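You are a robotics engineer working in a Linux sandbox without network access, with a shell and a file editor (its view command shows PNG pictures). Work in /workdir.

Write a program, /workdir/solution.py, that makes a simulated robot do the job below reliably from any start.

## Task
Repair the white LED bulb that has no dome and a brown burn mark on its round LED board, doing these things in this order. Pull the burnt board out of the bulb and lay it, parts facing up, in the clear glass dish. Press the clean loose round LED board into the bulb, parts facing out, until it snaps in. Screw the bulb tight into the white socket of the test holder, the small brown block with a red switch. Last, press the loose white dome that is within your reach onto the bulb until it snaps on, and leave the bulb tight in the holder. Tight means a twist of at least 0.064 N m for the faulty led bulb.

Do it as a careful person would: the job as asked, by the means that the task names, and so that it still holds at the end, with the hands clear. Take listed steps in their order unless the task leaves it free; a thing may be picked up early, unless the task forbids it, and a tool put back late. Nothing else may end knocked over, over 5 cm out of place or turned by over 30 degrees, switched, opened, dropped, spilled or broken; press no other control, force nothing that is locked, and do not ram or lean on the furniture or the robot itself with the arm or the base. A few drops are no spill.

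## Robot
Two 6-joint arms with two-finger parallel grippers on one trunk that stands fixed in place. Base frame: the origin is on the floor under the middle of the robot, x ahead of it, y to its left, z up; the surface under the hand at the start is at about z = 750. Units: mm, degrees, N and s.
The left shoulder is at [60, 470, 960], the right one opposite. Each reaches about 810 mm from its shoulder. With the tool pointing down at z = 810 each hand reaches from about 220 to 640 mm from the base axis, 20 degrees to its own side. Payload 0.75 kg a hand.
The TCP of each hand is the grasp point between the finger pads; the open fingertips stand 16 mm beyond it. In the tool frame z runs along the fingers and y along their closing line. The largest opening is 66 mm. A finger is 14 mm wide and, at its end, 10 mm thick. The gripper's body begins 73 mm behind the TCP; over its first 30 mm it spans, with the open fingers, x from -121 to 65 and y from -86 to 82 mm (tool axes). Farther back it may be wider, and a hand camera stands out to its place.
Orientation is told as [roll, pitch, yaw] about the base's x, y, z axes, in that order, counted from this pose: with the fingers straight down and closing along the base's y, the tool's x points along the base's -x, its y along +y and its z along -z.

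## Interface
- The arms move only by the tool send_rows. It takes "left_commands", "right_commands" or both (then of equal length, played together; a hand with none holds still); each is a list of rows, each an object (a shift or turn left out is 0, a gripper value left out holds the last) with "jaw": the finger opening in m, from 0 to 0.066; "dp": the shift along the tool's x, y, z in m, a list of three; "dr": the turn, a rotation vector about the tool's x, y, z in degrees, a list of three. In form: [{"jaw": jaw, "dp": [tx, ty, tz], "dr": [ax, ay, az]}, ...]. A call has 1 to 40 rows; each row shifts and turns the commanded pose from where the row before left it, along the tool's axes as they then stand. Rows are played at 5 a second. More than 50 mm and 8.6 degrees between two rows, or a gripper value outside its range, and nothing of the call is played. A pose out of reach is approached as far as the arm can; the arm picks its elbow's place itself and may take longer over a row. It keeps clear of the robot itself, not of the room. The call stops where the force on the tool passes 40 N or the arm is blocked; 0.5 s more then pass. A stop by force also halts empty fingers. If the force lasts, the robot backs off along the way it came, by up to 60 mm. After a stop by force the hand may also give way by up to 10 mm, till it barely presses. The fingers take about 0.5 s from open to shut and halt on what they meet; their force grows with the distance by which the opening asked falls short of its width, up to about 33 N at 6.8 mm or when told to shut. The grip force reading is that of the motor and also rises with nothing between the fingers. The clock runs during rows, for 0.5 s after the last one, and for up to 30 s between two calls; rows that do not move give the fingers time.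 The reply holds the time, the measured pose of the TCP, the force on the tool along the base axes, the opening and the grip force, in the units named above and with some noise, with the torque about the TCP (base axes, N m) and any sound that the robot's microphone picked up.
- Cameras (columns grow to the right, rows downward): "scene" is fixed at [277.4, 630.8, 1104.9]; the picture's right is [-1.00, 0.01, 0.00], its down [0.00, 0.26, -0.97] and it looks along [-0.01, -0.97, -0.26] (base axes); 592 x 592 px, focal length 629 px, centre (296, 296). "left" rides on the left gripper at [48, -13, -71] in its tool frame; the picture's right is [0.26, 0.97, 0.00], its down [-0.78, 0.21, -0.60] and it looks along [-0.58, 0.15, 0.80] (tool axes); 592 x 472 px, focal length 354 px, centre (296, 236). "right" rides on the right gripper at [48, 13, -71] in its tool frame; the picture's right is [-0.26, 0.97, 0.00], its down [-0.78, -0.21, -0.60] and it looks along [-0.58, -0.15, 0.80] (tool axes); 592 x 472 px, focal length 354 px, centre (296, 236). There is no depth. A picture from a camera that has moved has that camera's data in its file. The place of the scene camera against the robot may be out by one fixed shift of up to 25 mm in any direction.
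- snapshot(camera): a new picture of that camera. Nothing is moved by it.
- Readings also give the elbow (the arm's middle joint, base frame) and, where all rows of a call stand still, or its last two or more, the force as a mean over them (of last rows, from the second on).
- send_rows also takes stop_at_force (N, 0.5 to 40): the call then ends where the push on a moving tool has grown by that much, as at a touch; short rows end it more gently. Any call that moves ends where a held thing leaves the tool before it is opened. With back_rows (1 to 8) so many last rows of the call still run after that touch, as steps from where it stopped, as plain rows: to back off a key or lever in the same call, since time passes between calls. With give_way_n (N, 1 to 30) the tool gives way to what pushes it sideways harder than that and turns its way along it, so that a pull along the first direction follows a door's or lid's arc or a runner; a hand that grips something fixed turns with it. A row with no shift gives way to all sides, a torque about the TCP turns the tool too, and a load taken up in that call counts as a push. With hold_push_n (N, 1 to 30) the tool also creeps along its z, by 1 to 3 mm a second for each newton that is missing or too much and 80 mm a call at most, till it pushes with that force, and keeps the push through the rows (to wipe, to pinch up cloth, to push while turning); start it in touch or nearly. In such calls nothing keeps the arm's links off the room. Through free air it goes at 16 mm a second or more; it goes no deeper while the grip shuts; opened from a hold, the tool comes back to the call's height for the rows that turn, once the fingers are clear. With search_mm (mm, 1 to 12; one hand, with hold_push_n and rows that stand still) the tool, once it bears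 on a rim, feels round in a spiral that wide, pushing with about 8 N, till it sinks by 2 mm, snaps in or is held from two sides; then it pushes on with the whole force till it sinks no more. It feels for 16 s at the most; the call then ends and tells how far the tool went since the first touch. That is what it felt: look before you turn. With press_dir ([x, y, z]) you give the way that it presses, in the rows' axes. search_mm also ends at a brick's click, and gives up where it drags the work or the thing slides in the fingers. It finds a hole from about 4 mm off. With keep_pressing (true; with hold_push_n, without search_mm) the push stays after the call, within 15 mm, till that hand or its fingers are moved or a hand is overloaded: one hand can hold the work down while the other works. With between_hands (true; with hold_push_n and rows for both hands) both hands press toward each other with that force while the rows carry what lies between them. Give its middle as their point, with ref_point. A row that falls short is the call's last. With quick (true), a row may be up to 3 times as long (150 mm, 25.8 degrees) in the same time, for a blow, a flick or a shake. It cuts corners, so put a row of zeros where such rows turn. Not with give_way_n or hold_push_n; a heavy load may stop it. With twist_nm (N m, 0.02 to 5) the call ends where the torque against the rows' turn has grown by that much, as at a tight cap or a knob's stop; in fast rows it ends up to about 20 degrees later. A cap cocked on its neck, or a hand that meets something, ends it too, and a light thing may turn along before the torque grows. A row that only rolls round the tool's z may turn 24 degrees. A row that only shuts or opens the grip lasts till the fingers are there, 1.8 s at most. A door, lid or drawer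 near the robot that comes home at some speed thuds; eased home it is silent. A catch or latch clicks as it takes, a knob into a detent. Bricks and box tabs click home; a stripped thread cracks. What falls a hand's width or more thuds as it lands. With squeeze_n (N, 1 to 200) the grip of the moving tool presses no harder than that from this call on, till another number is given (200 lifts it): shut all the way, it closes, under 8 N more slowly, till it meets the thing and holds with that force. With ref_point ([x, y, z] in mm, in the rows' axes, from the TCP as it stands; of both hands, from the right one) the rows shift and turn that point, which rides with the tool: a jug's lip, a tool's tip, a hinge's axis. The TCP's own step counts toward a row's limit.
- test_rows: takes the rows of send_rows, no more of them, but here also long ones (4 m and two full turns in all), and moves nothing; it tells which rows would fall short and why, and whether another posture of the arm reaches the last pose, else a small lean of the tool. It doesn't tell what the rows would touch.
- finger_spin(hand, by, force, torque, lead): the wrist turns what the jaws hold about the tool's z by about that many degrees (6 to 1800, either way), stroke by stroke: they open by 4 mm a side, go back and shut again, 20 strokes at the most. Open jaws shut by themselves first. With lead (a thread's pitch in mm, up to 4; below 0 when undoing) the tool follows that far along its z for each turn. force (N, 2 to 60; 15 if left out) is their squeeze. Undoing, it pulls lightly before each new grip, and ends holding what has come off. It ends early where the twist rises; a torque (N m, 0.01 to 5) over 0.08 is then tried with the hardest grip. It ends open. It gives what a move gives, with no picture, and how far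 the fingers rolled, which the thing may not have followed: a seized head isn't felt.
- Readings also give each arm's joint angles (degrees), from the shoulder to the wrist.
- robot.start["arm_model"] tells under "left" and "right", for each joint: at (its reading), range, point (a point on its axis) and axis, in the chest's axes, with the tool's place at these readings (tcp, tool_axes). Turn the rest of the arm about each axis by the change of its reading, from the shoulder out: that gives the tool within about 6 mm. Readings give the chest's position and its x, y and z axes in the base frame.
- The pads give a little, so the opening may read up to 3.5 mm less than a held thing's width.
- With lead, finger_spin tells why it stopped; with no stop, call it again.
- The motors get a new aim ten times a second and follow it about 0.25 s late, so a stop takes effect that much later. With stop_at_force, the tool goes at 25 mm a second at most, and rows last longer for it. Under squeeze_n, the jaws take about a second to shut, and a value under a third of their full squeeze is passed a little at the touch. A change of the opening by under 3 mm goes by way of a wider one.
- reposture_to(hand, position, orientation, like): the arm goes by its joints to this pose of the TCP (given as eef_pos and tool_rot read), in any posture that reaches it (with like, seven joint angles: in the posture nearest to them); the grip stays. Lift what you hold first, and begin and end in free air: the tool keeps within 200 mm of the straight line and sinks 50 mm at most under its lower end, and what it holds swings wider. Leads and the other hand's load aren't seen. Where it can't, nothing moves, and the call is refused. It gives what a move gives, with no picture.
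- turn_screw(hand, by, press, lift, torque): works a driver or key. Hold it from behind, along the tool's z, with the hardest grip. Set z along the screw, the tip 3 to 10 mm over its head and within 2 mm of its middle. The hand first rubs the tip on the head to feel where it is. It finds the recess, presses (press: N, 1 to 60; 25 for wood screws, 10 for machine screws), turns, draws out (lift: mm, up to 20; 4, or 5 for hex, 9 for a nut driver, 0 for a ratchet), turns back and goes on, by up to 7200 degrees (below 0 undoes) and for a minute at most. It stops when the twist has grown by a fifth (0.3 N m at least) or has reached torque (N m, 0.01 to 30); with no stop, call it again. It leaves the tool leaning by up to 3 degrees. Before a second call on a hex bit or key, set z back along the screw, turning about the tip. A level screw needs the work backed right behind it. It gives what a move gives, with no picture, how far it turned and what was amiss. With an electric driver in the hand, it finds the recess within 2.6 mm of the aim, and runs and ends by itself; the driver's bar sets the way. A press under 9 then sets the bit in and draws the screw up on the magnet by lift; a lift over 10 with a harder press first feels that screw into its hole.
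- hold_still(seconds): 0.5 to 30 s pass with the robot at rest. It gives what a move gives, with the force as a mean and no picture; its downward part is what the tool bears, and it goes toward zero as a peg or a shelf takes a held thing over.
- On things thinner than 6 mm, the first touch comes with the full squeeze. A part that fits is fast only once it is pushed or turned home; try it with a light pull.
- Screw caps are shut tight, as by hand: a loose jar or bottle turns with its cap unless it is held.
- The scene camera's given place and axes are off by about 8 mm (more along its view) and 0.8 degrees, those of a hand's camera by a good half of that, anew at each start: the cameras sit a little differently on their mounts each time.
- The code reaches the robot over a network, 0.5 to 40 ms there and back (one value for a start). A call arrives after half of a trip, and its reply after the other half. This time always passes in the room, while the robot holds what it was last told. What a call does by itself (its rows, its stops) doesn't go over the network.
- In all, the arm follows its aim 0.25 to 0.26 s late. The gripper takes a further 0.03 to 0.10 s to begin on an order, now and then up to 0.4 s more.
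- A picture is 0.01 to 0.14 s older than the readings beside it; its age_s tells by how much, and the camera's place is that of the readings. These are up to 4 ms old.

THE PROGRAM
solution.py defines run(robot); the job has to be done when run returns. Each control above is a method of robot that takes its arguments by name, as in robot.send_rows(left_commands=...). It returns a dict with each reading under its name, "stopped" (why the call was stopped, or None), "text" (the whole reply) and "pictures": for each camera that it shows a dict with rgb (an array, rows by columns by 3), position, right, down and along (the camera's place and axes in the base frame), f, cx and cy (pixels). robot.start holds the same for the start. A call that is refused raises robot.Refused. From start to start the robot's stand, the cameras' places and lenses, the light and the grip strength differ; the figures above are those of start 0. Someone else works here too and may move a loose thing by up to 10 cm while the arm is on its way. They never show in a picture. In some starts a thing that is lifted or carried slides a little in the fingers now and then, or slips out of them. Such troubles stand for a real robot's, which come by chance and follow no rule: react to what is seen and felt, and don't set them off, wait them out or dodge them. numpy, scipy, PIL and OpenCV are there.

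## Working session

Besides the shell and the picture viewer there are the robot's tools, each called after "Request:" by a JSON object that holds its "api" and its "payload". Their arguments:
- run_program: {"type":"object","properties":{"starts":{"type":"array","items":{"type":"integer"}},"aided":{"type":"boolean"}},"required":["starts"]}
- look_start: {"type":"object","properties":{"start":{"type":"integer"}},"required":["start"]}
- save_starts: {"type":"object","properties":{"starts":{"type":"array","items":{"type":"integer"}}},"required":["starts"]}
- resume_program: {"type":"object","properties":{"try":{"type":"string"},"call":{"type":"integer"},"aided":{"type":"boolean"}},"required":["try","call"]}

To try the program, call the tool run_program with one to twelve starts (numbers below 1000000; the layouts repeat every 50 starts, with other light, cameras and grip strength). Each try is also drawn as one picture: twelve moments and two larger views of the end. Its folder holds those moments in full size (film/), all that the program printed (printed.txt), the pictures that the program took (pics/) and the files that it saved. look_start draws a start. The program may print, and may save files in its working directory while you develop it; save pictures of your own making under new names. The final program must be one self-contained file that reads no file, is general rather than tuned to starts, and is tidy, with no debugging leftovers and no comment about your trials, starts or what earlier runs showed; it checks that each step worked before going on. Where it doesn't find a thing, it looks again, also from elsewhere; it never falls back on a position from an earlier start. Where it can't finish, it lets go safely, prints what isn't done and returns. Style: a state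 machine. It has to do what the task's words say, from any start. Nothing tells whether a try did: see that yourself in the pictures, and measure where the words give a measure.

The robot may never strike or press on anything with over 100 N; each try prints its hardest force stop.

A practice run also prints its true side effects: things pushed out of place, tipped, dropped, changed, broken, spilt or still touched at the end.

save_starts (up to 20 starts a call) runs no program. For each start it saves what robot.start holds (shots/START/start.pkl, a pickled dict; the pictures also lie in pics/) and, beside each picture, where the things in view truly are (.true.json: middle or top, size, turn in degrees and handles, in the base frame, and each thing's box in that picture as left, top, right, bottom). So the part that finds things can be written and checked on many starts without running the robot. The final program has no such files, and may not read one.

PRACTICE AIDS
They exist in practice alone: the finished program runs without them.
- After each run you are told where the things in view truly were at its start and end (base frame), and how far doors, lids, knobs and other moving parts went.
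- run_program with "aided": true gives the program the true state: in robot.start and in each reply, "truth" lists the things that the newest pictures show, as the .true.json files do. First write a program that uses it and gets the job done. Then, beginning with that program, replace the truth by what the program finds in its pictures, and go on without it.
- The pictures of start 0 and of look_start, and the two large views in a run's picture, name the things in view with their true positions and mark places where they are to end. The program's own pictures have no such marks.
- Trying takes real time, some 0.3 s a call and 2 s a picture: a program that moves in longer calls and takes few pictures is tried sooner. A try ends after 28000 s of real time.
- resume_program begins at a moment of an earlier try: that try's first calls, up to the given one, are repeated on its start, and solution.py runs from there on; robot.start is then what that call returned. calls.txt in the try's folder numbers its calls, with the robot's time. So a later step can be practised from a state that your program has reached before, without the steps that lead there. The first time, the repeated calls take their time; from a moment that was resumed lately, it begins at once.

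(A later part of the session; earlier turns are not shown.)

```bash
cd /workdir && cat src/f_job.py
```

```text
# ---------------------------------------------------------------------------
# The job
# ---------------------------------------------------------------------------
# Poses of the left hand as x, y, z, roll, pitch, yaw; the right hand's are their mirror images.
PARKED = (280, 380, 1000, 0, 0, 0)
SURVEY = [(290, 170, 1010, 0, 22, 0), (340, 30, 960, -15, 18, 25), (400, 120, 930, 0, -5, -20),
          (330, 90, 920, 25, 10, -60), (380, 220, 950, -25, 20, 40), (330, 150, 900, -10, 5, 65),
          (390, 60, 900, -35, 0, -10), (400, 200, 990, 10, 25, -35), (300, 230, 930, 0, 0, 0),
          (400, 140, 890, -20, -25, 10)]
CLOSE_UP, BETWEEN_FINGERS, BESIDE_FINGERS = 150.0, (0.0, -0.25), (0.52, -0.47)
SEARCH_DISTANCE = 300.0
SEARCH_OFFSETS = [(0, 0), (0, 90), (0, -90), (-80, 0), (80, 0), (0, 190), (0, -190)]
PINCH_JAW, PINCH_HEIGHT = 24.0, 3.0
NECK_POINT, NECK_PAD, NECK_WIDTH = np.array([0.0, 0.0, -40.0]), np.array([3.45, 0.0, 9.0]), 37.0
DOME_GRIP_HEIGHT = 5.0
DISH_FLOOR = 3.0
BULB_SET_IN, BULB_SCREWED_IN = 19.0, 24.0
STROKE, SCREW_SQUEEZE, END_TWIST, TIGHT = 130.0, 12, 0.2, 0.064
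TRIES = 4


class State(Enum):
    CALIBRATE = "calibrate the arms"
    FIND_PARTS = "find the parts"
    HOLD_BULB = "take hold of the bulb"
    PULL_BOARD = "pull the burnt board out of the bulb"
    PICK_BURNT = "pick up the burnt board"
    LAY_BOARD = "lay the burnt board in the dish"
    PICK_CLEAN = "pick up the clean board"
    PRESS_BOARD = "press the clean board into the bulb"
    SET_BULB = "set the bulb in the socket"
    SCREW_BULB = "screw the bulb tight"
    PICK_DOME = "pick up the dome"
    PRESS_DOME = "press the dome onto the bulb"
    DONE = "finish"


def preset(arm, values):
    x, y, z, roll, pitch, yaw = values
    side = -arm.chain.mirror
    axes = Rotation.from_euler("xyz", [side * roll, pitch, side * yaw], degrees=True).as_matrix()
    return Pose(np.array([x, side * y, z], float), axes @ TOOL_DOWN)


def holding(axes, pad, point):
    """The tool's pose that brings a point of its frame to a point in the room."""
    return Pose(point - axes @ pad, axes)


def backed(pose, distance):
    return pose.shifted(-distance * pose.R[:, 2])


def expect(condition, complaint):
    if not condition:
        raise Trouble(complaint)


class Job:
    """The left hand holds the bulb and fits it and the dome; the right hand changes the board."""

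    def __init__(self, robot):
        self.rig = Rig(robot)
        self.left, self.right = Arm(self.rig, "left"), Arm(self.rig, "right")
        self.space = Space([self.left, self.right])
        self.places, self.loads = self.space.places, self.space.loads
        self.survey = []
        self.empty_bulb = None

    # -- looking -------------------------------------------------------------
    def look(self, arm):
        arm.rest()
        view = arm.look()
        if arm in self.loads:
            part, in_hand = self.loads[arm]
            balls = placed(part.balls, in_hand)
            ways = unit(np.array([way for way in product((-1, 0, 1), repeat=3) if any(way)]))
            view.cover = np.vstack([balls[:, :3] + balls[:, 3:] * way for way in ways])
        return view

    def look_at(self, arm, point, distance, slope=BETWEEN_FINGERS):
        options = []
        for side, lean in product(range(0, 360, 20), (-20, 0, 20)):
            pose = arm.viewpoint(point, tool_axes(side, lean), distance, slope)
            options.append((abs(lean) / 10 + arm.pose.gap(pose)[1] / 25, [pose]))
        self.space.travel(arm, self.space.choose(arm, options, arm.width)[0])
        return self.look(arm)

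    def search(self, arm, part, around, z):
        """Look for a part from high up, round a place and farther out."""
        views = []
        for offset in SEARCH_OFFSETS:
            point = np.r_[around[:2] + offset, z]
            try:
                views.append(self.look_at(arm, point, SEARCH_DISTANCE,
                                          BESIDE_FINGERS if arm in self.loads else BETWEEN_FINGERS))
            except Stopped:
                raise
            except Trouble:
                continue
            found = detect(part, views[-1:], z) or detect(part, views, z)
            if found:
                return found
        raise Trouble(f"the {part.name} is not to be seen")

    def inspect(self, arm, part, plan):
        """Look at a part from close by till it is where it is expected. `plan` gives (viewpoint, grasp)."""
        z = self.places[part].p[2]
        for _ in range(5):
            expected = self.places[part]
            viewpoint, grasp = plan(expected)
            self.space.travel(arm, viewpoint)
            found = detect(part, [self.look(arm)], z)
            self.places[part] = found or self.search(arm, part, expected.p, z)
            if found and norm(found.p - expected.p) < 10 and (part.face is None or found.gap(expected)[1] < 12):
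                return grasp.shifted(found.p - expected.p)
        raise Trouble(f"the {part.name} does not stay in one place")

    def check_load(self, arm):
        """Measure how the held part lies between the fingers."""
        part, in_hand = self.loads[arm]
        arm.rest()
        found, support = track(part, arm.look(), arm.pose @ in_hand)
        expect(support > 0.45, f"the {part.name} does not show in the hand")
        self.loads[arm] = (part, arm.pose.inverse() @ found)
        return self.loads[arm][1]

    # -- handling ------------------------------------------------------------
    def park(self, arm):
        self.space.travel(arm, preset(arm, PARKED))

    def take(self, arm, part, place, widths, squeeze=200):
        arm.grip(0, squeeze)
        expect(widths[0] < arm.width < widths[1], f"the fingers did not close on the {part.name}")
        self.loads[arm] = (part, arm.pose.inverse() @ place)
        self.places.pop(part, None)

    def let_go(self, arm, width):
        part, in_hand = self.loads.pop(arm)
        self.places[part] = arm.pose @ in_hand
        arm.grip(width)

    def lower(self, arm, goal, heights, sound=None, lag=7.0):
        """Go down in steps over a pose, till a sound is heard or the hand stays behind. True if it was heard."""
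        since = len(self.rig.sounds)
        for height in heights:
            arm.move(goal.shifted(UP * height), 30)
            if sound and self.rig.heard(sound, since):
                return True
            if arm.pose.p[2] - goal.p[2] - height > lag:
                break
        return False

    def plan_pinch(self, part, place):
        """Viewpoint and grasp for the capacitor of a board, with the fingers clear of the inductor."""
        face = place @ Pose(part.face * UP)
        across = deg(bearing(INDUCTOR - CAPACITOR))
        options = []
        for flip, skewed, lean in product((0, 180), (0, -12, 12, -22, 22), (-20, -10, 0, 10, 18, 26, 34, 42)):
            axes = face.R @ tool_axes(across + flip + skewed, lean)
            grasp = holding(axes, FINGERTIP, face.place(CAPACITOR + UP * (PINCH_HEIGHT + abs(lean) / 25)))
            viewpoint = self.right.viewpoint(face.p, axes, CLOSE_UP, BETWEEN_FINGERS)
            options.append((abs(skewed) / 8 + abs(lean - 26) / 3, [viewpoint, grasp, grasp.shifted(UP * 35)]))
        return self.space.choose(self.right, options, PINCH_JAW, (part, BULB, DISH)[:1 + 2 * (part is BULB)])[:2]

    def pinch(self, grasp, part, face):
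        self.right.jaw = PINCH_JAW
        self.right.move(grasp.shifted(UP * 16), 12)
        self.right.settle(grasp.shifted(UP * 16))
        self.right.move(grasp, 4)
        self.right.settle(grasp, 0.8)
        self.take(self.right, part, face, (4.5, 9.5))

    def pick_board(self, part):
        self.right.jaw = JAW_OPEN
        grasp = self.inspect(self.right, part, lambda place: self.plan_pinch(part, place))
        self.pinch(grasp, part, self.places[part])
        self.right.move(grasp.shifted(UP * 35), 7)
        self.check_load(self.right)

    def plan_setting(self, arm, place, heights, touching, turns=range(-180, 180, 10)):
        """The hand's pose that puts its load at a place, turned as suits the arm best."""
        part, in_hand = self.loads[arm]
        place = place.spun((arm.pose @ in_hand).yaw - place.yaw)
        options = [(abs(angle) / 20, [(place.spun(angle) @ in_hand.inverse()).shifted(UP * height) for height in heights])
                   for angle in turns]
        return self.space.choose(arm, options, arm.width, touching)[0].shifted(-UP * heights[0]) @ in_hand

    def hover(self, arm, place, height):
        """Hold the load steady over a place, as it now lies in the hand. Returns the pose that sets it there."""
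        for _ in range(3):
            before = self.loads[arm][1]
            goal = place @ before.inverse()
            arm.move(goal.shifted(UP * height))
            arm.settle(goal.shifted(UP * height), 0.5, 1.5)
            if norm(self.check_load(arm).p - before.p) < 0.7:
                break
        return place @ self.loads[arm][1].inverse()

    # -- states --------------------------------------------------------------
    def calibrate(self):
        self.survey = []
        self.left.swing(self.left.solve(preset(self.left, PARKED)))
        for arm in (self.right, self.left):
            for values in SURVEY:
                arm.swing(arm.solve(preset(arm, values)))
                self.survey.append(self.look(arm))
            arm.swing(arm.solve(preset(arm, PARKED)))
        self.space.bench = Calibration([self.left, self.right], self.survey).bench
        return State.FIND_PARTS

    def find_parts(self):
        seekers = {SOCKET: self.left, BULB: self.right, DOME: self.left, CLEAN_BOARD: self.right, DISH: self.right}
        for part in seekers:
            found = detect(part, self.survey, self.space.bench + part.level)
            if found:
                self.places[part] = found
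        for part, arm in seekers.items():
            if part not in self.places:
                around = preset(arm, (350, 90, 0, 0, 0, 0)).p
                self.places[part] = self.search(arm, part, around, self.space.bench + part.level)
                self.park(arm)
        socket = self.places[SOCKET]
        found = recognise(SOCKET, [self.look_at(self.left, socket.p, CLOSE_UP)], socket)
        expect(found, "the socket does not show from close by")
        self.places[SOCKET] = Pose(found.p)
        self.park(self.left)
        return State.HOLD_BULB

    def hold_bulb(self):
        left, right = self.left, self.right
        left.jaw = right.jaw = JAW_OPEN
        pinch = self.inspect(right, BULB, lambda place: self.plan_pinch(BULB, place))
        bulb = self.places[BULB]
        options = []
        for side, lean in product(range(30, 220, 6), (66, 58, 50)):
            grasp = holding(tool_axes(side, lean), NECK_PAD, bulb.place(NECK_POINT))
            options.append((abs(side - 120) / 20 + abs(lean - 66) / 2,
                            [grasp, backed(grasp, 25), backed(grasp, 50).shifted(UP * 10)]))
        grasp, _, standoff = self.space.choose(left, options, JAW_OPEN, (BULB,), pinch)
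        self.space.travel(left, standoff)
        for goal in (backed(grasp, 40), grasp):
            left.move(goal, 8)
            left.settle(goal)
            found = recognise(BULB, [self.look(right)], bulb)
            expect(found and norm(found.p - bulb.p) < 2, "the bulb has moved")
        self.take(left, BULB, bulb, (NECK_WIDTH - 4, NECK_WIDTH + 4))
        left.move(grasp.shifted(-UP * 4))
        found, support = track(BULB, self.look(right), bulb)
        expect(support > 0.6 and found.tilt < 8, "the bulb does not stand upright in the hand")
        self.loads[left] = (BULB, left.pose.inverse() @ found)
        return State.PULL_BOARD

    def held_bulb(self):
        return self.left.pose @ self.loads[self.left][1]

    def pull_board(self):
        right = self.right
        grasp = self.plan_pinch(BULB, self.held_bulb())[1]
        self.pinch(grasp, BURNT_BOARD, self.held_bulb() @ Pose(BULB.face * UP))
        since = len(self.rig.sounds)
        for height in (3, 6, 9, 13, 17):
            right.move(grasp.shifted(UP * height), 30)
            if self.rig.heard("pop", since):
                break
        right.move(grasp.shifted(UP * 35), 6)
        expect(right.width > 4.5, "the fingers slid off the burnt board")
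        self.check_load(right)
        return State.LAY_BOARD

    def pick_burnt(self):
        self.pick_board(BURNT_BOARD)
        return State.LAY_BOARD

    def lay_board(self):
        right = self.right
        for _ in range(3):
            dish = self.places[DISH]
            board = self.plan_setting(right, Pose(dish.p + UP * (DISH_FLOOR + BOARD_THICKNESS)), (0, 65), (DISH,))
            self.space.carry(right, (board @ self.loads[right][1].inverse()).shifted(UP * 65))
            found = find_dish([self.look(right)], dish.p[2], dish.p)
            if found and norm(found.p - dish.p) < 8:
                break
            self.places[DISH] = found or self.search(right, DISH, dish.p, dish.p[2])
        else:
            raise Trouble("the glass dish does not stay in one place")
        goal = self.hover(right, board, 35)
        right.move(goal.shifted(UP * 4), 6)
        self.lower(right, goal, (2, 0, -2))
        self.let_go(right, PINCH_JAW)
        right.move(right.pose.shifted(UP * 35), 7)
        right.jaw = JAW_OPEN
        view = self.look_at(right, board.p, 210)
        found = detect(BURNT_BOARD, [view], board.p[2], np.array([3, 3, 2, 4, 4, 2]))
        dish = detect(DISH, [view], self.space.bench)
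        expect(found and dish and norm((found.p - dish.p)[:2]) < 15, "the burnt board does not lie in the dish")
        self.places[BURNT_BOARD] = found
        return State.PICK_CLEAN

    def pick_clean(self):
        right = self.right
        right.jaw = JAW_OPEN
        self.space.travel(right, self.plan_pinch(BULB, self.held_bulb())[0])
        found, support = fit_outline([self.look(right)], RIM_EDGES, self.held_bulb(), np.array([2, 2, 0.7, 2, 2, 0.01]))
        expect(support > 0.5, "the empty bulb does not show in the hand")
        self.loads[self.left] = (BULB, self.left.pose.inverse() @ found)
        self.pick_board(CLEAN_BOARD)
        return State.PRESS_BOARD

    def press_board(self):
        right = self.right
        seat = self.plan_setting(right, self.held_bulb() @ Pose(BULB.face * UP), (0, 30), (BULB,))
        self.space.carry(right, (seat @ self.loads[right][1].inverse()).shifted(UP * 25))
        goal = self.hover(right, seat, 8)
        snapped = self.lower(right, goal, np.arange(5, -14, -1.5), "snap", 12)
        if not snapped:
            right.move(goal.shifted(UP * 30), 5)
        expect(snapped, "the clean board did not snap in")
        self.let_go(right, PINCH_JAW)
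        del self.places[CLEAN_BOARD]
        right.move(right.pose.shifted(UP * 35), 7)
        right.jaw = JAW_OPEN
        self.space.travel(right, right.viewpoint(seat.p, goal.R, CLOSE_UP, BETWEEN_FINGERS))
        found = recognise(BULB, [self.look(right)], seat @ Pose(-BULB.face * UP), np.array([2, 2, 0.7, 2, 2, 2]))
        expect(found, "the clean board does not sit in the bulb")
        self.loads[self.left] = (BULB, self.left.pose.inverse() @ found)
        self.park(right)
        return State.SET_BULB

    def set_bulb(self):
        left = self.left
        socket = self.places[SOCKET]
        left.move(left.pose.shifted(UP * 30), 6)
        bulb = self.plan_setting(left, Pose(socket.p + UP * BULB_HEIGHT), (-BULB_SET_IN, 30), (SOCKET,))
        goal = bulb @ self.loads[left][1].inverse()
        self.space.carry(left, goal.shifted(UP * 20))
        left.move(goal.shifted(UP * 6), 8)
        left.settle(goal.shifted(UP * 6), 0.7, 1.5)
        self.lower(left, goal, np.arange(3, -BULB_SET_IN - 6, -2.5), lag=4)
        depth = goal.p[2] - left.pose.p[2]
        if depth < BULB_SET_IN - 5:
            left.move(goal.shifted(UP * 20), 5)
        expect(depth >= BULB_SET_IN - 5, "the bulb does not go into the socket")
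        self.let_go(left, JAW_OPEN)
        left.move(backed(left.pose, 55), 8)
        self.places[BULB] = Pose(socket.p + UP * (BULB_HEIGHT - BULB_SET_IN), self.places[BULB].R)
        return State.SCREW_BULB

    def plan_screwing(self):
        """The hand's pose round the bulb's rim at the start of a stroke."""
        bulb = self.places[BULB]
        toward_shoulder = unit(np.cross(UP, self.left.chain.shoulder - bulb.p))
        options = []
        for lean, side in product((0, 2, 4, 6, 8, 10, 12), range(80, 200, 10)):
            grasp = Pose(bulb.p, turn(toward_shoulder * rad(lean)) @ tool_axes(side))
            options.append((lean * 1.5, [grasp.spun(angle) for angle in np.linspace(0, STROKE, 5)]
                            + [backed(grasp, 25)]))
        return self.space.choose(self.left, options, JAW_OPEN, (BULB, SOCKET))[0]

    def see_bulb(self):
        """Where the bulb stands in the socket and how it is turned."""
        bulb = self.places[BULB]
        found = recognise(BULB, [self.look(self.left)], bulb, np.array([2, 2, 2, 0.5, 0.5, 2]))
        expect(found, "the bulb does not show in the socket")
        self.places[BULB] = found
        return -deg(wrap(rad(found.yaw - bulb.yaw)))

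    def screw_bulb(self):
        left = self.left
        left.jaw = JAW_OPEN
        grasp = self.plan_screwing()
        self.space.travel(left, backed(grasp, 60).shifted(unit(left.chain.shoulder - grasp.p) * 15))
        left.move(backed(grasp, 28), 10)
        self.see_bulb()
        grasp = Pose(np.r_[self.places[BULB].p[:2], grasp.p[2] - 2], grasp.R)
        left.settle(backed(grasp, 24), 0.8, 2)
        left.move(grasp, 5)
        for _ in range(9):
            left.settle(grasp, 0.8, 2)
            left.roll(4, 4)
            free = left.twist
            left.grip(0, SCREW_SQUEEZE)
            expect(left.width > 2 * BULB_RADIUS - 6, "the fingers did not close on the bulb")
            try:
                left.roll(STROKE - 4, 8, twist_nm=END_TWIST)
                twist = 0.0
            except Stopped:
                twist = left.twist - free
            left.grip(JAW_OPEN)
            turned = self.see_bulb()
            left.roll(deg(wrap(left.solve(grasp)[5] - left.joints[5])), 22)
            left.swing(left.solve(grasp))
            print(f"stroke: the bulb turned {turned:.0f} degrees, twist {twist:.2f} N m")
            if twist > 1.5 * TIGHT and abs(turned) < 6:
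                break
        else:
            raise Trouble("the bulb does not come tight")
        left.move(backed(grasp, 28), 6)
        self.places[BULB] = Pose(np.r_[self.places[BULB].p[:2], self.places[SOCKET].p[2] + BULB_HEIGHT - BULB_SCREWED_IN])
        return State.PICK_DOME

    def pick_dome(self):
        left, bulb = self.left, self.places[BULB]
        left.jaw = JAW_OPEN
        options = []
        for lean, side in product((0, -6, 6, -12, 12, -18, 18), range(0, 360, 10)):
            goal = holding(tool_axes(side, lean), FINGERTIP, bulb.p + UP * DOME_GRIP_HEIGHT)
            options.append((abs(lean) / 3, [goal, goal.shifted(UP * 25)]))
        on_bulb = self.space.choose(left, options, JAW_OPEN, (BULB, SOCKET))[0]

        def plan(dome):
            options = []
            for angle in range(-180, 180, 10):
                axes = turn(UP * rad(angle)) @ on_bulb.R
                grasp = holding(axes, FINGERTIP, dome.p + UP * DOME_GRIP_HEIGHT)
                viewpoint = left.viewpoint(dome.p + UP * 12, axes, CLOSE_UP + 10, BETWEEN_FINGERS)
                options.append((abs(angle) / 20, [viewpoint, grasp, grasp.shifted(UP * 35)]))
            return self.space.choose(left, options, JAW_OPEN, (DOME,))[:2]

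        grasp = self.inspect(left, DOME, plan)
        left.move(grasp.shifted(UP * 28), 10)
        left.settle(grasp.shifted(UP * 28))
        left.move(grasp, 5)
        left.settle(grasp, 0.8)
        self.take(left, DOME, Pose(self.places[DOME].p), (2 * DOME_RADIUS - 9, 2 * DOME_RADIUS + 2), 20)
        left.move(grasp.shifted(UP * 35), 7)
        self.check_load(left)
        return State.PRESS_DOME

    def press_dome(self):
        left, bulb = self.left, self.places[BULB]
        seat = self.plan_setting(left, bulb, (0, 25), (BULB, SOCKET))
        self.space.carry(left, (seat @ self.loads[left][1].inverse()).shifted(UP * 18))
        goal = self.hover(left, seat, 15)
        snapped = self.lower(left, goal, np.r_[11, 8, np.arange(5, -13, -1.5)], "snap", lag=10)
        if not snapped:
            left.move(goal.shifted(UP * 20), 5)
        expect(snapped, "the dome did not snap on")
        self.let_go(left, JAW_OPEN)
        left.move(backed(left.pose, 40), 7)
        found, support = fit_outline([self.look(left)], dome_edges, seat, np.array([2, 2, 1, 1, 1, 0.01]))
        expect(support > 0.35 and norm(found.p - seat.p) < 4, "the dome does not sit on the bulb")
        self.park(left)
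        return State.DONE

    # -- the machine ---------------------------------------------------------
    def step(self, state):
        return getattr(self, state.name.lower())()
```

```bash
cd /workdir && cat src/c_calibration.py src/e_space.py
```

```text
# ---------------------------------------------------------------------------
# Self-calibration: joint offsets and camera mounts from overlapping pictures
# ---------------------------------------------------------------------------
BENCH_GUESS = 750.0
PARAMETER_SPREAD = np.r_[rad([1.0, 1.0, 1.0, 4.0, 4.0, 4.0]), [3.5] * 3, rad([0.4] * 3)]
READING_SPREAD = np.r_[[0.3] * 3, rad([0.05] * 3)]
FINGER_HULL = np.array([[x * w, y, z] for x in (-1, 1) for w, z, ys in
                        ((5, 16, (0, 3)), (31, -48, (4, 26)), (31, -58, (4, 26))) for y in ys], float)


def finger_mask(view, grow):
    """Pixels that the hand's fingers and their load may cover, widened by `grow` pixels."""
    mask = np.zeros(view.rgb.shape[:2], np.uint8)
    inside = View(view.rgb, view.f, view.centre, view.arm.mount)
    hulls = [(FINGER_HULL + EY * view.width / 2) * [1, side, 1] for side in (-1, 1)]
    for hull in hulls + ([] if view.cover is None else [view.cover]):
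        cv2.fillConvexPoly(mask, cv2.convexHull(inside.project(hull).round().astype(np.int32)), 1)
    return cv2.dilate(mask, cv2.getStructuringElement(cv2.MORPH_ELLIPSE, (2 * grow + 1,) * 2)) > 0


def find_features(view):
    grey = cv2.cvtColor(view.rgb, cv2.COLOR_RGB2GRAY).astype(np.float32)
    stretched = (255 * np.clip(np.log((grey + 8) / 20) / np.log(263 / 20), 0, 1)).astype(np.uint8)
    sift = cv2.SIFT_create(1500, contrastThreshold=0.012, enable_precise_upscale=True)
    keys, descriptors = sift.detectAndCompute(stretched, (~finger_mask(view, 16)).astype(np.uint8))
    if descriptors is None:
        return np.zeros((0, 3)), np.zeros((0, 128), np.float32)
    spots = np.array([(*key.pt, key.size) for key in keys])
    return spots, np.sqrt(descriptors / descriptors.sum(1, keepdims=True))


def match_pair(view_a, features_a, view_b, features_b):
    """Index pairs of features that look alike and agree with one camera motion."""
    (spots_a, look_a), (spots_b, look_b) = features_a, features_b
    if min(len(spots_a), len(spots_b)) < 15:
        return []
    distance = np.sqrt(np.maximum(2 - 2 * look_a @ look_b.T, 0))
    rows, best = np.arange(len(distance)), distance.argmin(1)
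    two = np.partition(distance, 1, axis=1)
    a = rows[(two[:, 0] < 0.8 * two[:, 1]) & (distance.argmin(0)[best] == rows)]
    b = best[a]
    across = np.cross(view_a.rays(spots_a[a, :2]), view_b.rays(spots_b[b, :2]))
    apart = np.abs(unit(across) @ (view_a.camera.p - view_b.camera.p))
    keep = (apart < 70) & (norm(spots_a[a, :2] - spots_b[b, :2], axis=1) > 2)
    a, b = a[keep], b[keep]
    if len(a) < 14:
        return []
    flat_a, flat_b = ((s[:, :2] + 0.5 - v.centre) / v.f for s, v in ((spots_a[a], view_a), (spots_b[b], view_b)))
    _, agree = cv2.findEssentialMat(flat_a, flat_b, np.eye(3), cv2.USAC_FAST, 0.999, 1.0 / view_a.f, 300)
    if agree is None or agree.sum() < 12:
        return []
    return list(zip(a[agree.ravel() > 0], b[agree.ravel() > 0]))


def find_tracks(views):
    """Sightings as rows of (view, point, column, row, size)."""
    features = [find_features(view) for view in views]
    parent = {}

    def root(node):
        while parent.setdefault(node, node) != node:
            parent[node] = node = parent[parent[node]]
        return node

    for i, view in enumerate(views):
        for j in range(i):
            for a, b in match_pair(view, features[i], views[j], features[j]):
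                parent[root((i, a))] = root((j, b))
    groups = {}
    for node in list(parent):
        groups.setdefault(root(node), []).append(node)
    tracks = [g for g in groups.values() if len({i for i, _ in g}) == len(g)]
    return np.array([(i, n, *features[i][0][k]) for n, g in enumerate(tracks) for i, k in g]).reshape(-1, 5)


def sum_by(index, values, count):
    total = np.zeros((count,) + values.shape[1:])
    np.add.at(total, index, values)
    return total


class Calibration:
    """Bundle adjustment of the cameras' poses, tied to the arms' models and to a level bench."""

    def __init__(self, arms, views):
        self.arms, self.views = arms, views
        self.given_mounts = [arm.mount for arm in arms]
        self.parameters = np.zeros((len(arms), 12))
        self.bench = BENCH_GUESS
        seen = find_tracks(views)
        if len(seen) < 200:
            raise Trouble("the pictures have too little in common to calibrate the arms")
        self.view_of, self.point_of = seen[:, 0].astype(int), seen[:, 1].astype(int)
        self.pixels, self.trust = seen[:, 2:4], 1 / (0.3 ** 2 * (1 + (seen[:, 4] / 6) ** 2))
        self.points = self.triangulate()
        self.errors = None
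        for step in range(36):
            self.improve(max(0.6, 30 * 0.8 ** step), max(1.0, 30 * 0.85 ** step))

    def triangulate(self):
        rays = np.zeros((len(self.pixels), 3))
        for i, view in enumerate(self.views):
            rays[self.view_of == i] = view.rays(self.pixels[self.view_of == i])
        origins = np.array([view.camera.p for view in self.views])[self.view_of]
        weights = np.eye(3) - rays[:, :, None] * rays[:, None] + 0.003 * np.outer(UP, UP)
        anchors = origins + rays * (self.bench - origins[:, 2:]) / np.minimum(rays[:, 2:], -0.2)
        count = self.point_of.max() + 1
        return np.linalg.solve(sum_by(self.point_of, weights, count),
                               sum_by(self.point_of, weights @ anchors[..., None], count))[..., 0]

    def model_terms(self, normal, gradient):
        """Add the ties between each camera pose and its arm's model, and the models' priors."""
        first = 6 * len(self.views)
        for i, view in enumerate(self.views):
            arm = view.arm
            q = view.joints + arm.offsets
            tool = arm.chain.forward(q)
            expected = tool @ arm.mount
            miss = np.r_[view.camera.p - expected.p, turn_vector(view.camera.R @ expected.R.T)] / READING_SPREAD
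            slope = np.zeros((6, len(gradient)))
            slope[:, 6 * i:6 * i + 6] = np.eye(6)
            column = first + 12 * self.arms.index(arm)
            slope[:, column:column + 6] = -arm.chain.jacobian(q, expected.p)
            slope[:, column + 6:column + 12] = -np.kron(np.eye(2), tool.R)
            slope /= READING_SPREAD[:, None]
            normal += slope.T @ slope
            gradient += slope.T @ miss
        priors = np.r_[np.tile(PARAMETER_SPREAD, len(self.arms)), 5.0] ** -2
        normal[first:, first:] += np.diag(priors)
        gradient[first:] += priors * np.r_[self.parameters.ravel(), self.bench - BENCH_GUESS]

    def improve(self, pixel_scale, level_scale):
        """One robust Gauss-Newton step, with the points eliminated."""
        views, points = len(self.views), len(self.points)
        axes = np.array([view.camera.R for view in self.views])[self.view_of]
        f = np.array([view.f for view in self.views])[self.view_of, None]
        centres = np.array([view.centre for view in self.views])[self.view_of] - 0.5
        offset = self.points[self.point_of] - np.array([view.camera.p for view in self.views])[self.view_of]
        local = np.einsum("nji,nj->ni", axes, offset)
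        depth = np.maximum(local[:, 2:], 20.0)
        miss = centres + f * local[:, :2] / depth - self.pixels
        self.errors = norm(miss, axis=1)
        weight = (self.trust * (local[:, 2] > 20) / (1 + (self.errors / pixel_scale) ** 2))[:, None, None]
        lens = np.concatenate([np.broadcast_to(np.eye(2), (len(f), 2, 2)), -(local[:, :2] / depth)[..., None]], 2)
        by_point = (f / depth)[..., None] * lens @ axes.transpose(0, 2, 1)
        by_view = np.concatenate([-by_point, by_point @ skew(offset)], 2)
        point_t, view_t = weight * by_point.transpose(0, 2, 1), weight * by_view.transpose(0, 2, 1)

        size = 6 * views + self.parameters.size + 1
        normal, gradient = np.zeros((size, size)), np.zeros(size)
        for i, block in enumerate(sum_by(self.view_of, view_t @ by_view, views)):
            normal[6 * i:6 * i + 6, 6 * i:6 * i + 6] = block
        gradient[:6 * views] = sum_by(self.view_of, view_t @ miss[..., None], views).ravel()
        point_normal = sum_by(self.point_of, point_t @ by_point, points) + 1e-4 * np.eye(3)
        point_gradient = sum_by(self.point_of, point_t @ miss[..., None], points)[..., 0]
        link = np.zeros((size, points, 3))
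        link[:6 * views].reshape(views, 6, points, 3)[self.view_of, :, self.point_of] = view_t @ by_point

        height = self.points[:, 2] - self.bench
        level = 0.1 / (1 + (height / (2 * level_scale)) ** 2) ** 2 / level_scale ** 2
        point_normal[:, 2, 2] += level
        point_gradient[:, 2] += level * height
        link[-1, :, 2] = -level
        normal[-1, -1] += level.sum()
        gradient[-1] -= level @ height
        self.model_terms(normal, gradient)

        spread = np.linalg.inv(point_normal)
        reduced = np.einsum("anj,njk->ank", link, spread, optimize=True).reshape(size, -1)
        link = link.reshape(size, -1)
        change = -np.linalg.solve(normal - reduced @ link.T, gradient - reduced @ point_gradient.ravel())
        pull = point_gradient + (change @ link).reshape(points, 3)
        self.points -= np.clip(np.einsum("nij,nj->ni", spread, pull), -100, 100)
        for view, step in zip(self.views, change[:6 * views].reshape(views, 6)):
            view.camera = Pose(view.camera.p + step[:3], turn(step[3:]) @ view.camera.R)
        self.parameters += change[6 * views:-1].reshape(-1, 12)
        self.bench += change[-1]
        for arm, given, values in zip(self.arms, self.given_mounts, self.parameters):
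            arm.offsets = values[:6].copy()
            arm.mount = Pose(given.p + values[6:9], turn(values[9:]) @ given.R)


# ---------------------------------------------------------------------------
# What is where, and how the hands keep clear of it
# ---------------------------------------------------------------------------
BODY_BALLS = np.array([[0, y, -90, 24] for y in (-66, -33, 0, 33, 66)]
                      + [[x, y, z, 27] for x, z in ((-98, -108), (-70, -118)) for y in (-10, 10)]
                      + [[-13, 0, -118, 33], [0, 0, -160, 36], [0, 0, -200, 42]], float)
FINGER_BALLS = np.array([[3, 3, 10, 6], [3, 4, 0, 9], [2, 6, -14, 13], [0, 9, -30, 18],
                         [-13, 13, -54, 19], [12, 13, -54, 19]], float)
CAMERA_BALL = np.array([5, 0, -13, 16.0])
STAND_FRONT, STAND_TOP = 190.0, 840.0
CLUTTER_FROM, CLUTTER_HEIGHT, SHELVES_FROM = -45.0, 32.0, 100.0  # counted from the socket
ROOMY, TRAVEL_GAP = 22.0, 14.0


def placed(balls, pose):
    return np.c_[pose.place(balls[:, :3]), balls[:, 3]]


def gap_between(balls, others):
    return (norm(balls[:, None, :3] - others[:, :3], axis=2) - balls[:, 3:] - others[:, 3]).min()


def gap_to_block(balls, outside, top):
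    """Clearance to a block that the balls' middles lie `outside` of, sideways."""
    above = balls[:, 2] - top
    apart = np.hypot(np.maximum(outside, 0), np.maximum(above, 0)) + np.minimum(np.maximum(outside, above), 0)
    return (apart - balls[:, 3]).min()


def strain(q):
    """How ill a posture suits fine work, on the scale of mm of clearance."""
    angles, spare = deg(q), deg(np.minimum(q - JOINT_LOW, JOINT_HIGH - q))
    return 0.7 * max(0, 40 - angles[2]) + 0.7 * max(0, 20 - abs(angles[4])) + np.maximum(10 - spare, 0).sum()


class Space:
    def __init__(self, arms):
        self.arms = arms
        self.bench = BENCH_GUESS
        self.places = {}  # part -> where it was last seen
        self.loads = {}   # arm -> (part, its pose in the tool's frame)

    def holds(self, arm, part):
        return self.loads.get(arm, (None,))[0] is part

    def hand(self, arm, pose, width):
        """Balls round the hand's body, and round its fingers and load."""
        body = np.vstack([BODY_BALLS, CAMERA_BALL + np.r_[arm.mount.p, 0]])
        front = [(FINGER_BALLS + [0, width / 2, 0, 0]) * [1, side, 1, 1] for side in (-1, 1)]
        if arm in self.loads:
            part, in_hand = self.loads[arm]
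            front.append(placed(part.balls, in_hand))
        return placed(body, pose), placed(np.vstack(front), pose)

    def clearance(self, arm, pose, width, touching=(), other_at=None):
        """The least gap round a hand; its fingers and load may meet the parts that it is `touching`."""
        body, front = self.hand(arm, pose, width)
        whole = np.vstack([body, front])
        other = next(each for each in self.arms if each is not arm)
        other_body, other_front = self.hand(other, other_at or other.pose, other.width)
        shared = any(self.holds(other, part) for part in touching)
        gaps = [(body[:, 2] - body[:, 3]).min() - self.bench + 8,
                gap_to_block(whole, whole[:, 0] - STAND_FRONT, STAND_TOP),
                gap_between(whole, other_body), gap_between(body if shared else whole, other_front)]
        if not touching:
            gaps.append((front[:, 2] - front[:, 3]).min() - self.bench)
        if SOCKET in self.places:
            before_socket = self.places[SOCKET].p[0] - whole[:, 0]
            over_clutter = whole if SOCKET not in touching else body
            gaps += [gap_to_block(whole, before_socket + SHELVES_FROM, np.inf),
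                     gap_to_block(over_clutter, before_socket[:len(over_clutter)] + CLUTTER_FROM,
                                  self.bench + CLUTTER_HEIGHT)]
        gaps += [gap_between(body if part in touching else whole, placed(part.balls, place))
                 for part, place in self.places.items()]
        return min(gaps)

    def choose(self, arm, options, width, touching=(), other_at=None):
        """The best of several (cost, poses): all in reach, with room round them and an easy posture."""
        best, best_merit = None, -np.inf
        for cost, poses in sorted(options, key=lambda option: option[0]):
            postures = [arm.solve(pose) for pose in poses]
            if any(q is None for q in postures):
                continue
            cost += max(strain(q) for q in postures)
            if ROOMY - cost > best_merit:
                gap = min(self.clearance(arm, pose, width, touching, other_at) for pose in poses)
                merit = min(gap, ROOMY) - max(0, 10 - gap) - cost
                if gap > 0 and merit > best_merit:
                    best, best_merit = poses, merit
        if best is None:
            raise Trouble(f"the {arm.hand} hand has no free way to its goal")
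        return best

    def lack(self, arm, path):
        """How much room a path of joint angles lacks; near its ends it needs no more than they have."""
        poses = [arm.chain.forward(q) for q in [arm.joints] + path]
        gaps = np.array([self.clearance(arm, pose, arm.width) for pose in poses])
        along = np.cumsum([0] + [sum(a.gap(b)) for a, b in zip(poses, poses[1:])])
        wanted = np.minimum(gaps[0] + 0.15 * along, gaps[-1] + 0.15 * (along[-1] - along)) - 2
        return (np.minimum(wanted, TRAVEL_GAP) - gaps).max()

    def travel(self, arm, goal):
        """Take a hand through free air to a pose by its joints, raising the arm on the way as far as needed."""
        start, end = arm.joints, arm.solve(goal)
        if end is None:
            raise Trouble(f"the {arm.hand} hand cannot reach its goal")
        best, best_lack = None, TRAVEL_GAP - 4
        for lifts in sorted(product((0, 5, 10, 16, 24), repeat=2), key=sum):
            stops = [q - rad([0, lift, 0, 0, 0, 0]) for q, lift in zip((start, end), lifts) if lift] + [end]
            if all(within_limits(q - arm.offsets) for q in stops):
                legs = zip([start] + stops, stops)
                lack = self.lack(arm, [q for a, b in legs for q in np.linspace(a, b, 3 + int(norm(b - a) * 8))[1:]])
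                if lack < best_lack:
                    best, best_lack = stops, lack
                if lack <= 0:
                    break
        if best is None:
            raise Trouble(f"the {arm.hand} hand has no free way to its goal")
        for q in best:
            arm.swing(q)

    def carry(self, arm, goal):
        """Take a load to a pose in straight lines, no higher than needed."""
        start = arm.pose
        for rise in (0, 15, 30, 50, 80):
            level = max(start.p[2], goal.p[2]) + rise
            path = arm.straight_path([pose.shifted(UP * (level - pose.p[2])) for pose in (start, goal)] + [goal], 18)
            smooth = np.abs(np.diff([arm.joints] + path, axis=0)).max() < rad(20)
            if smooth and all(within_limits(q - arm.offsets) for q in path) and self.lack(arm, path) <= 0:
                return arm.follow(path)
        self.travel(arm, goal)
```

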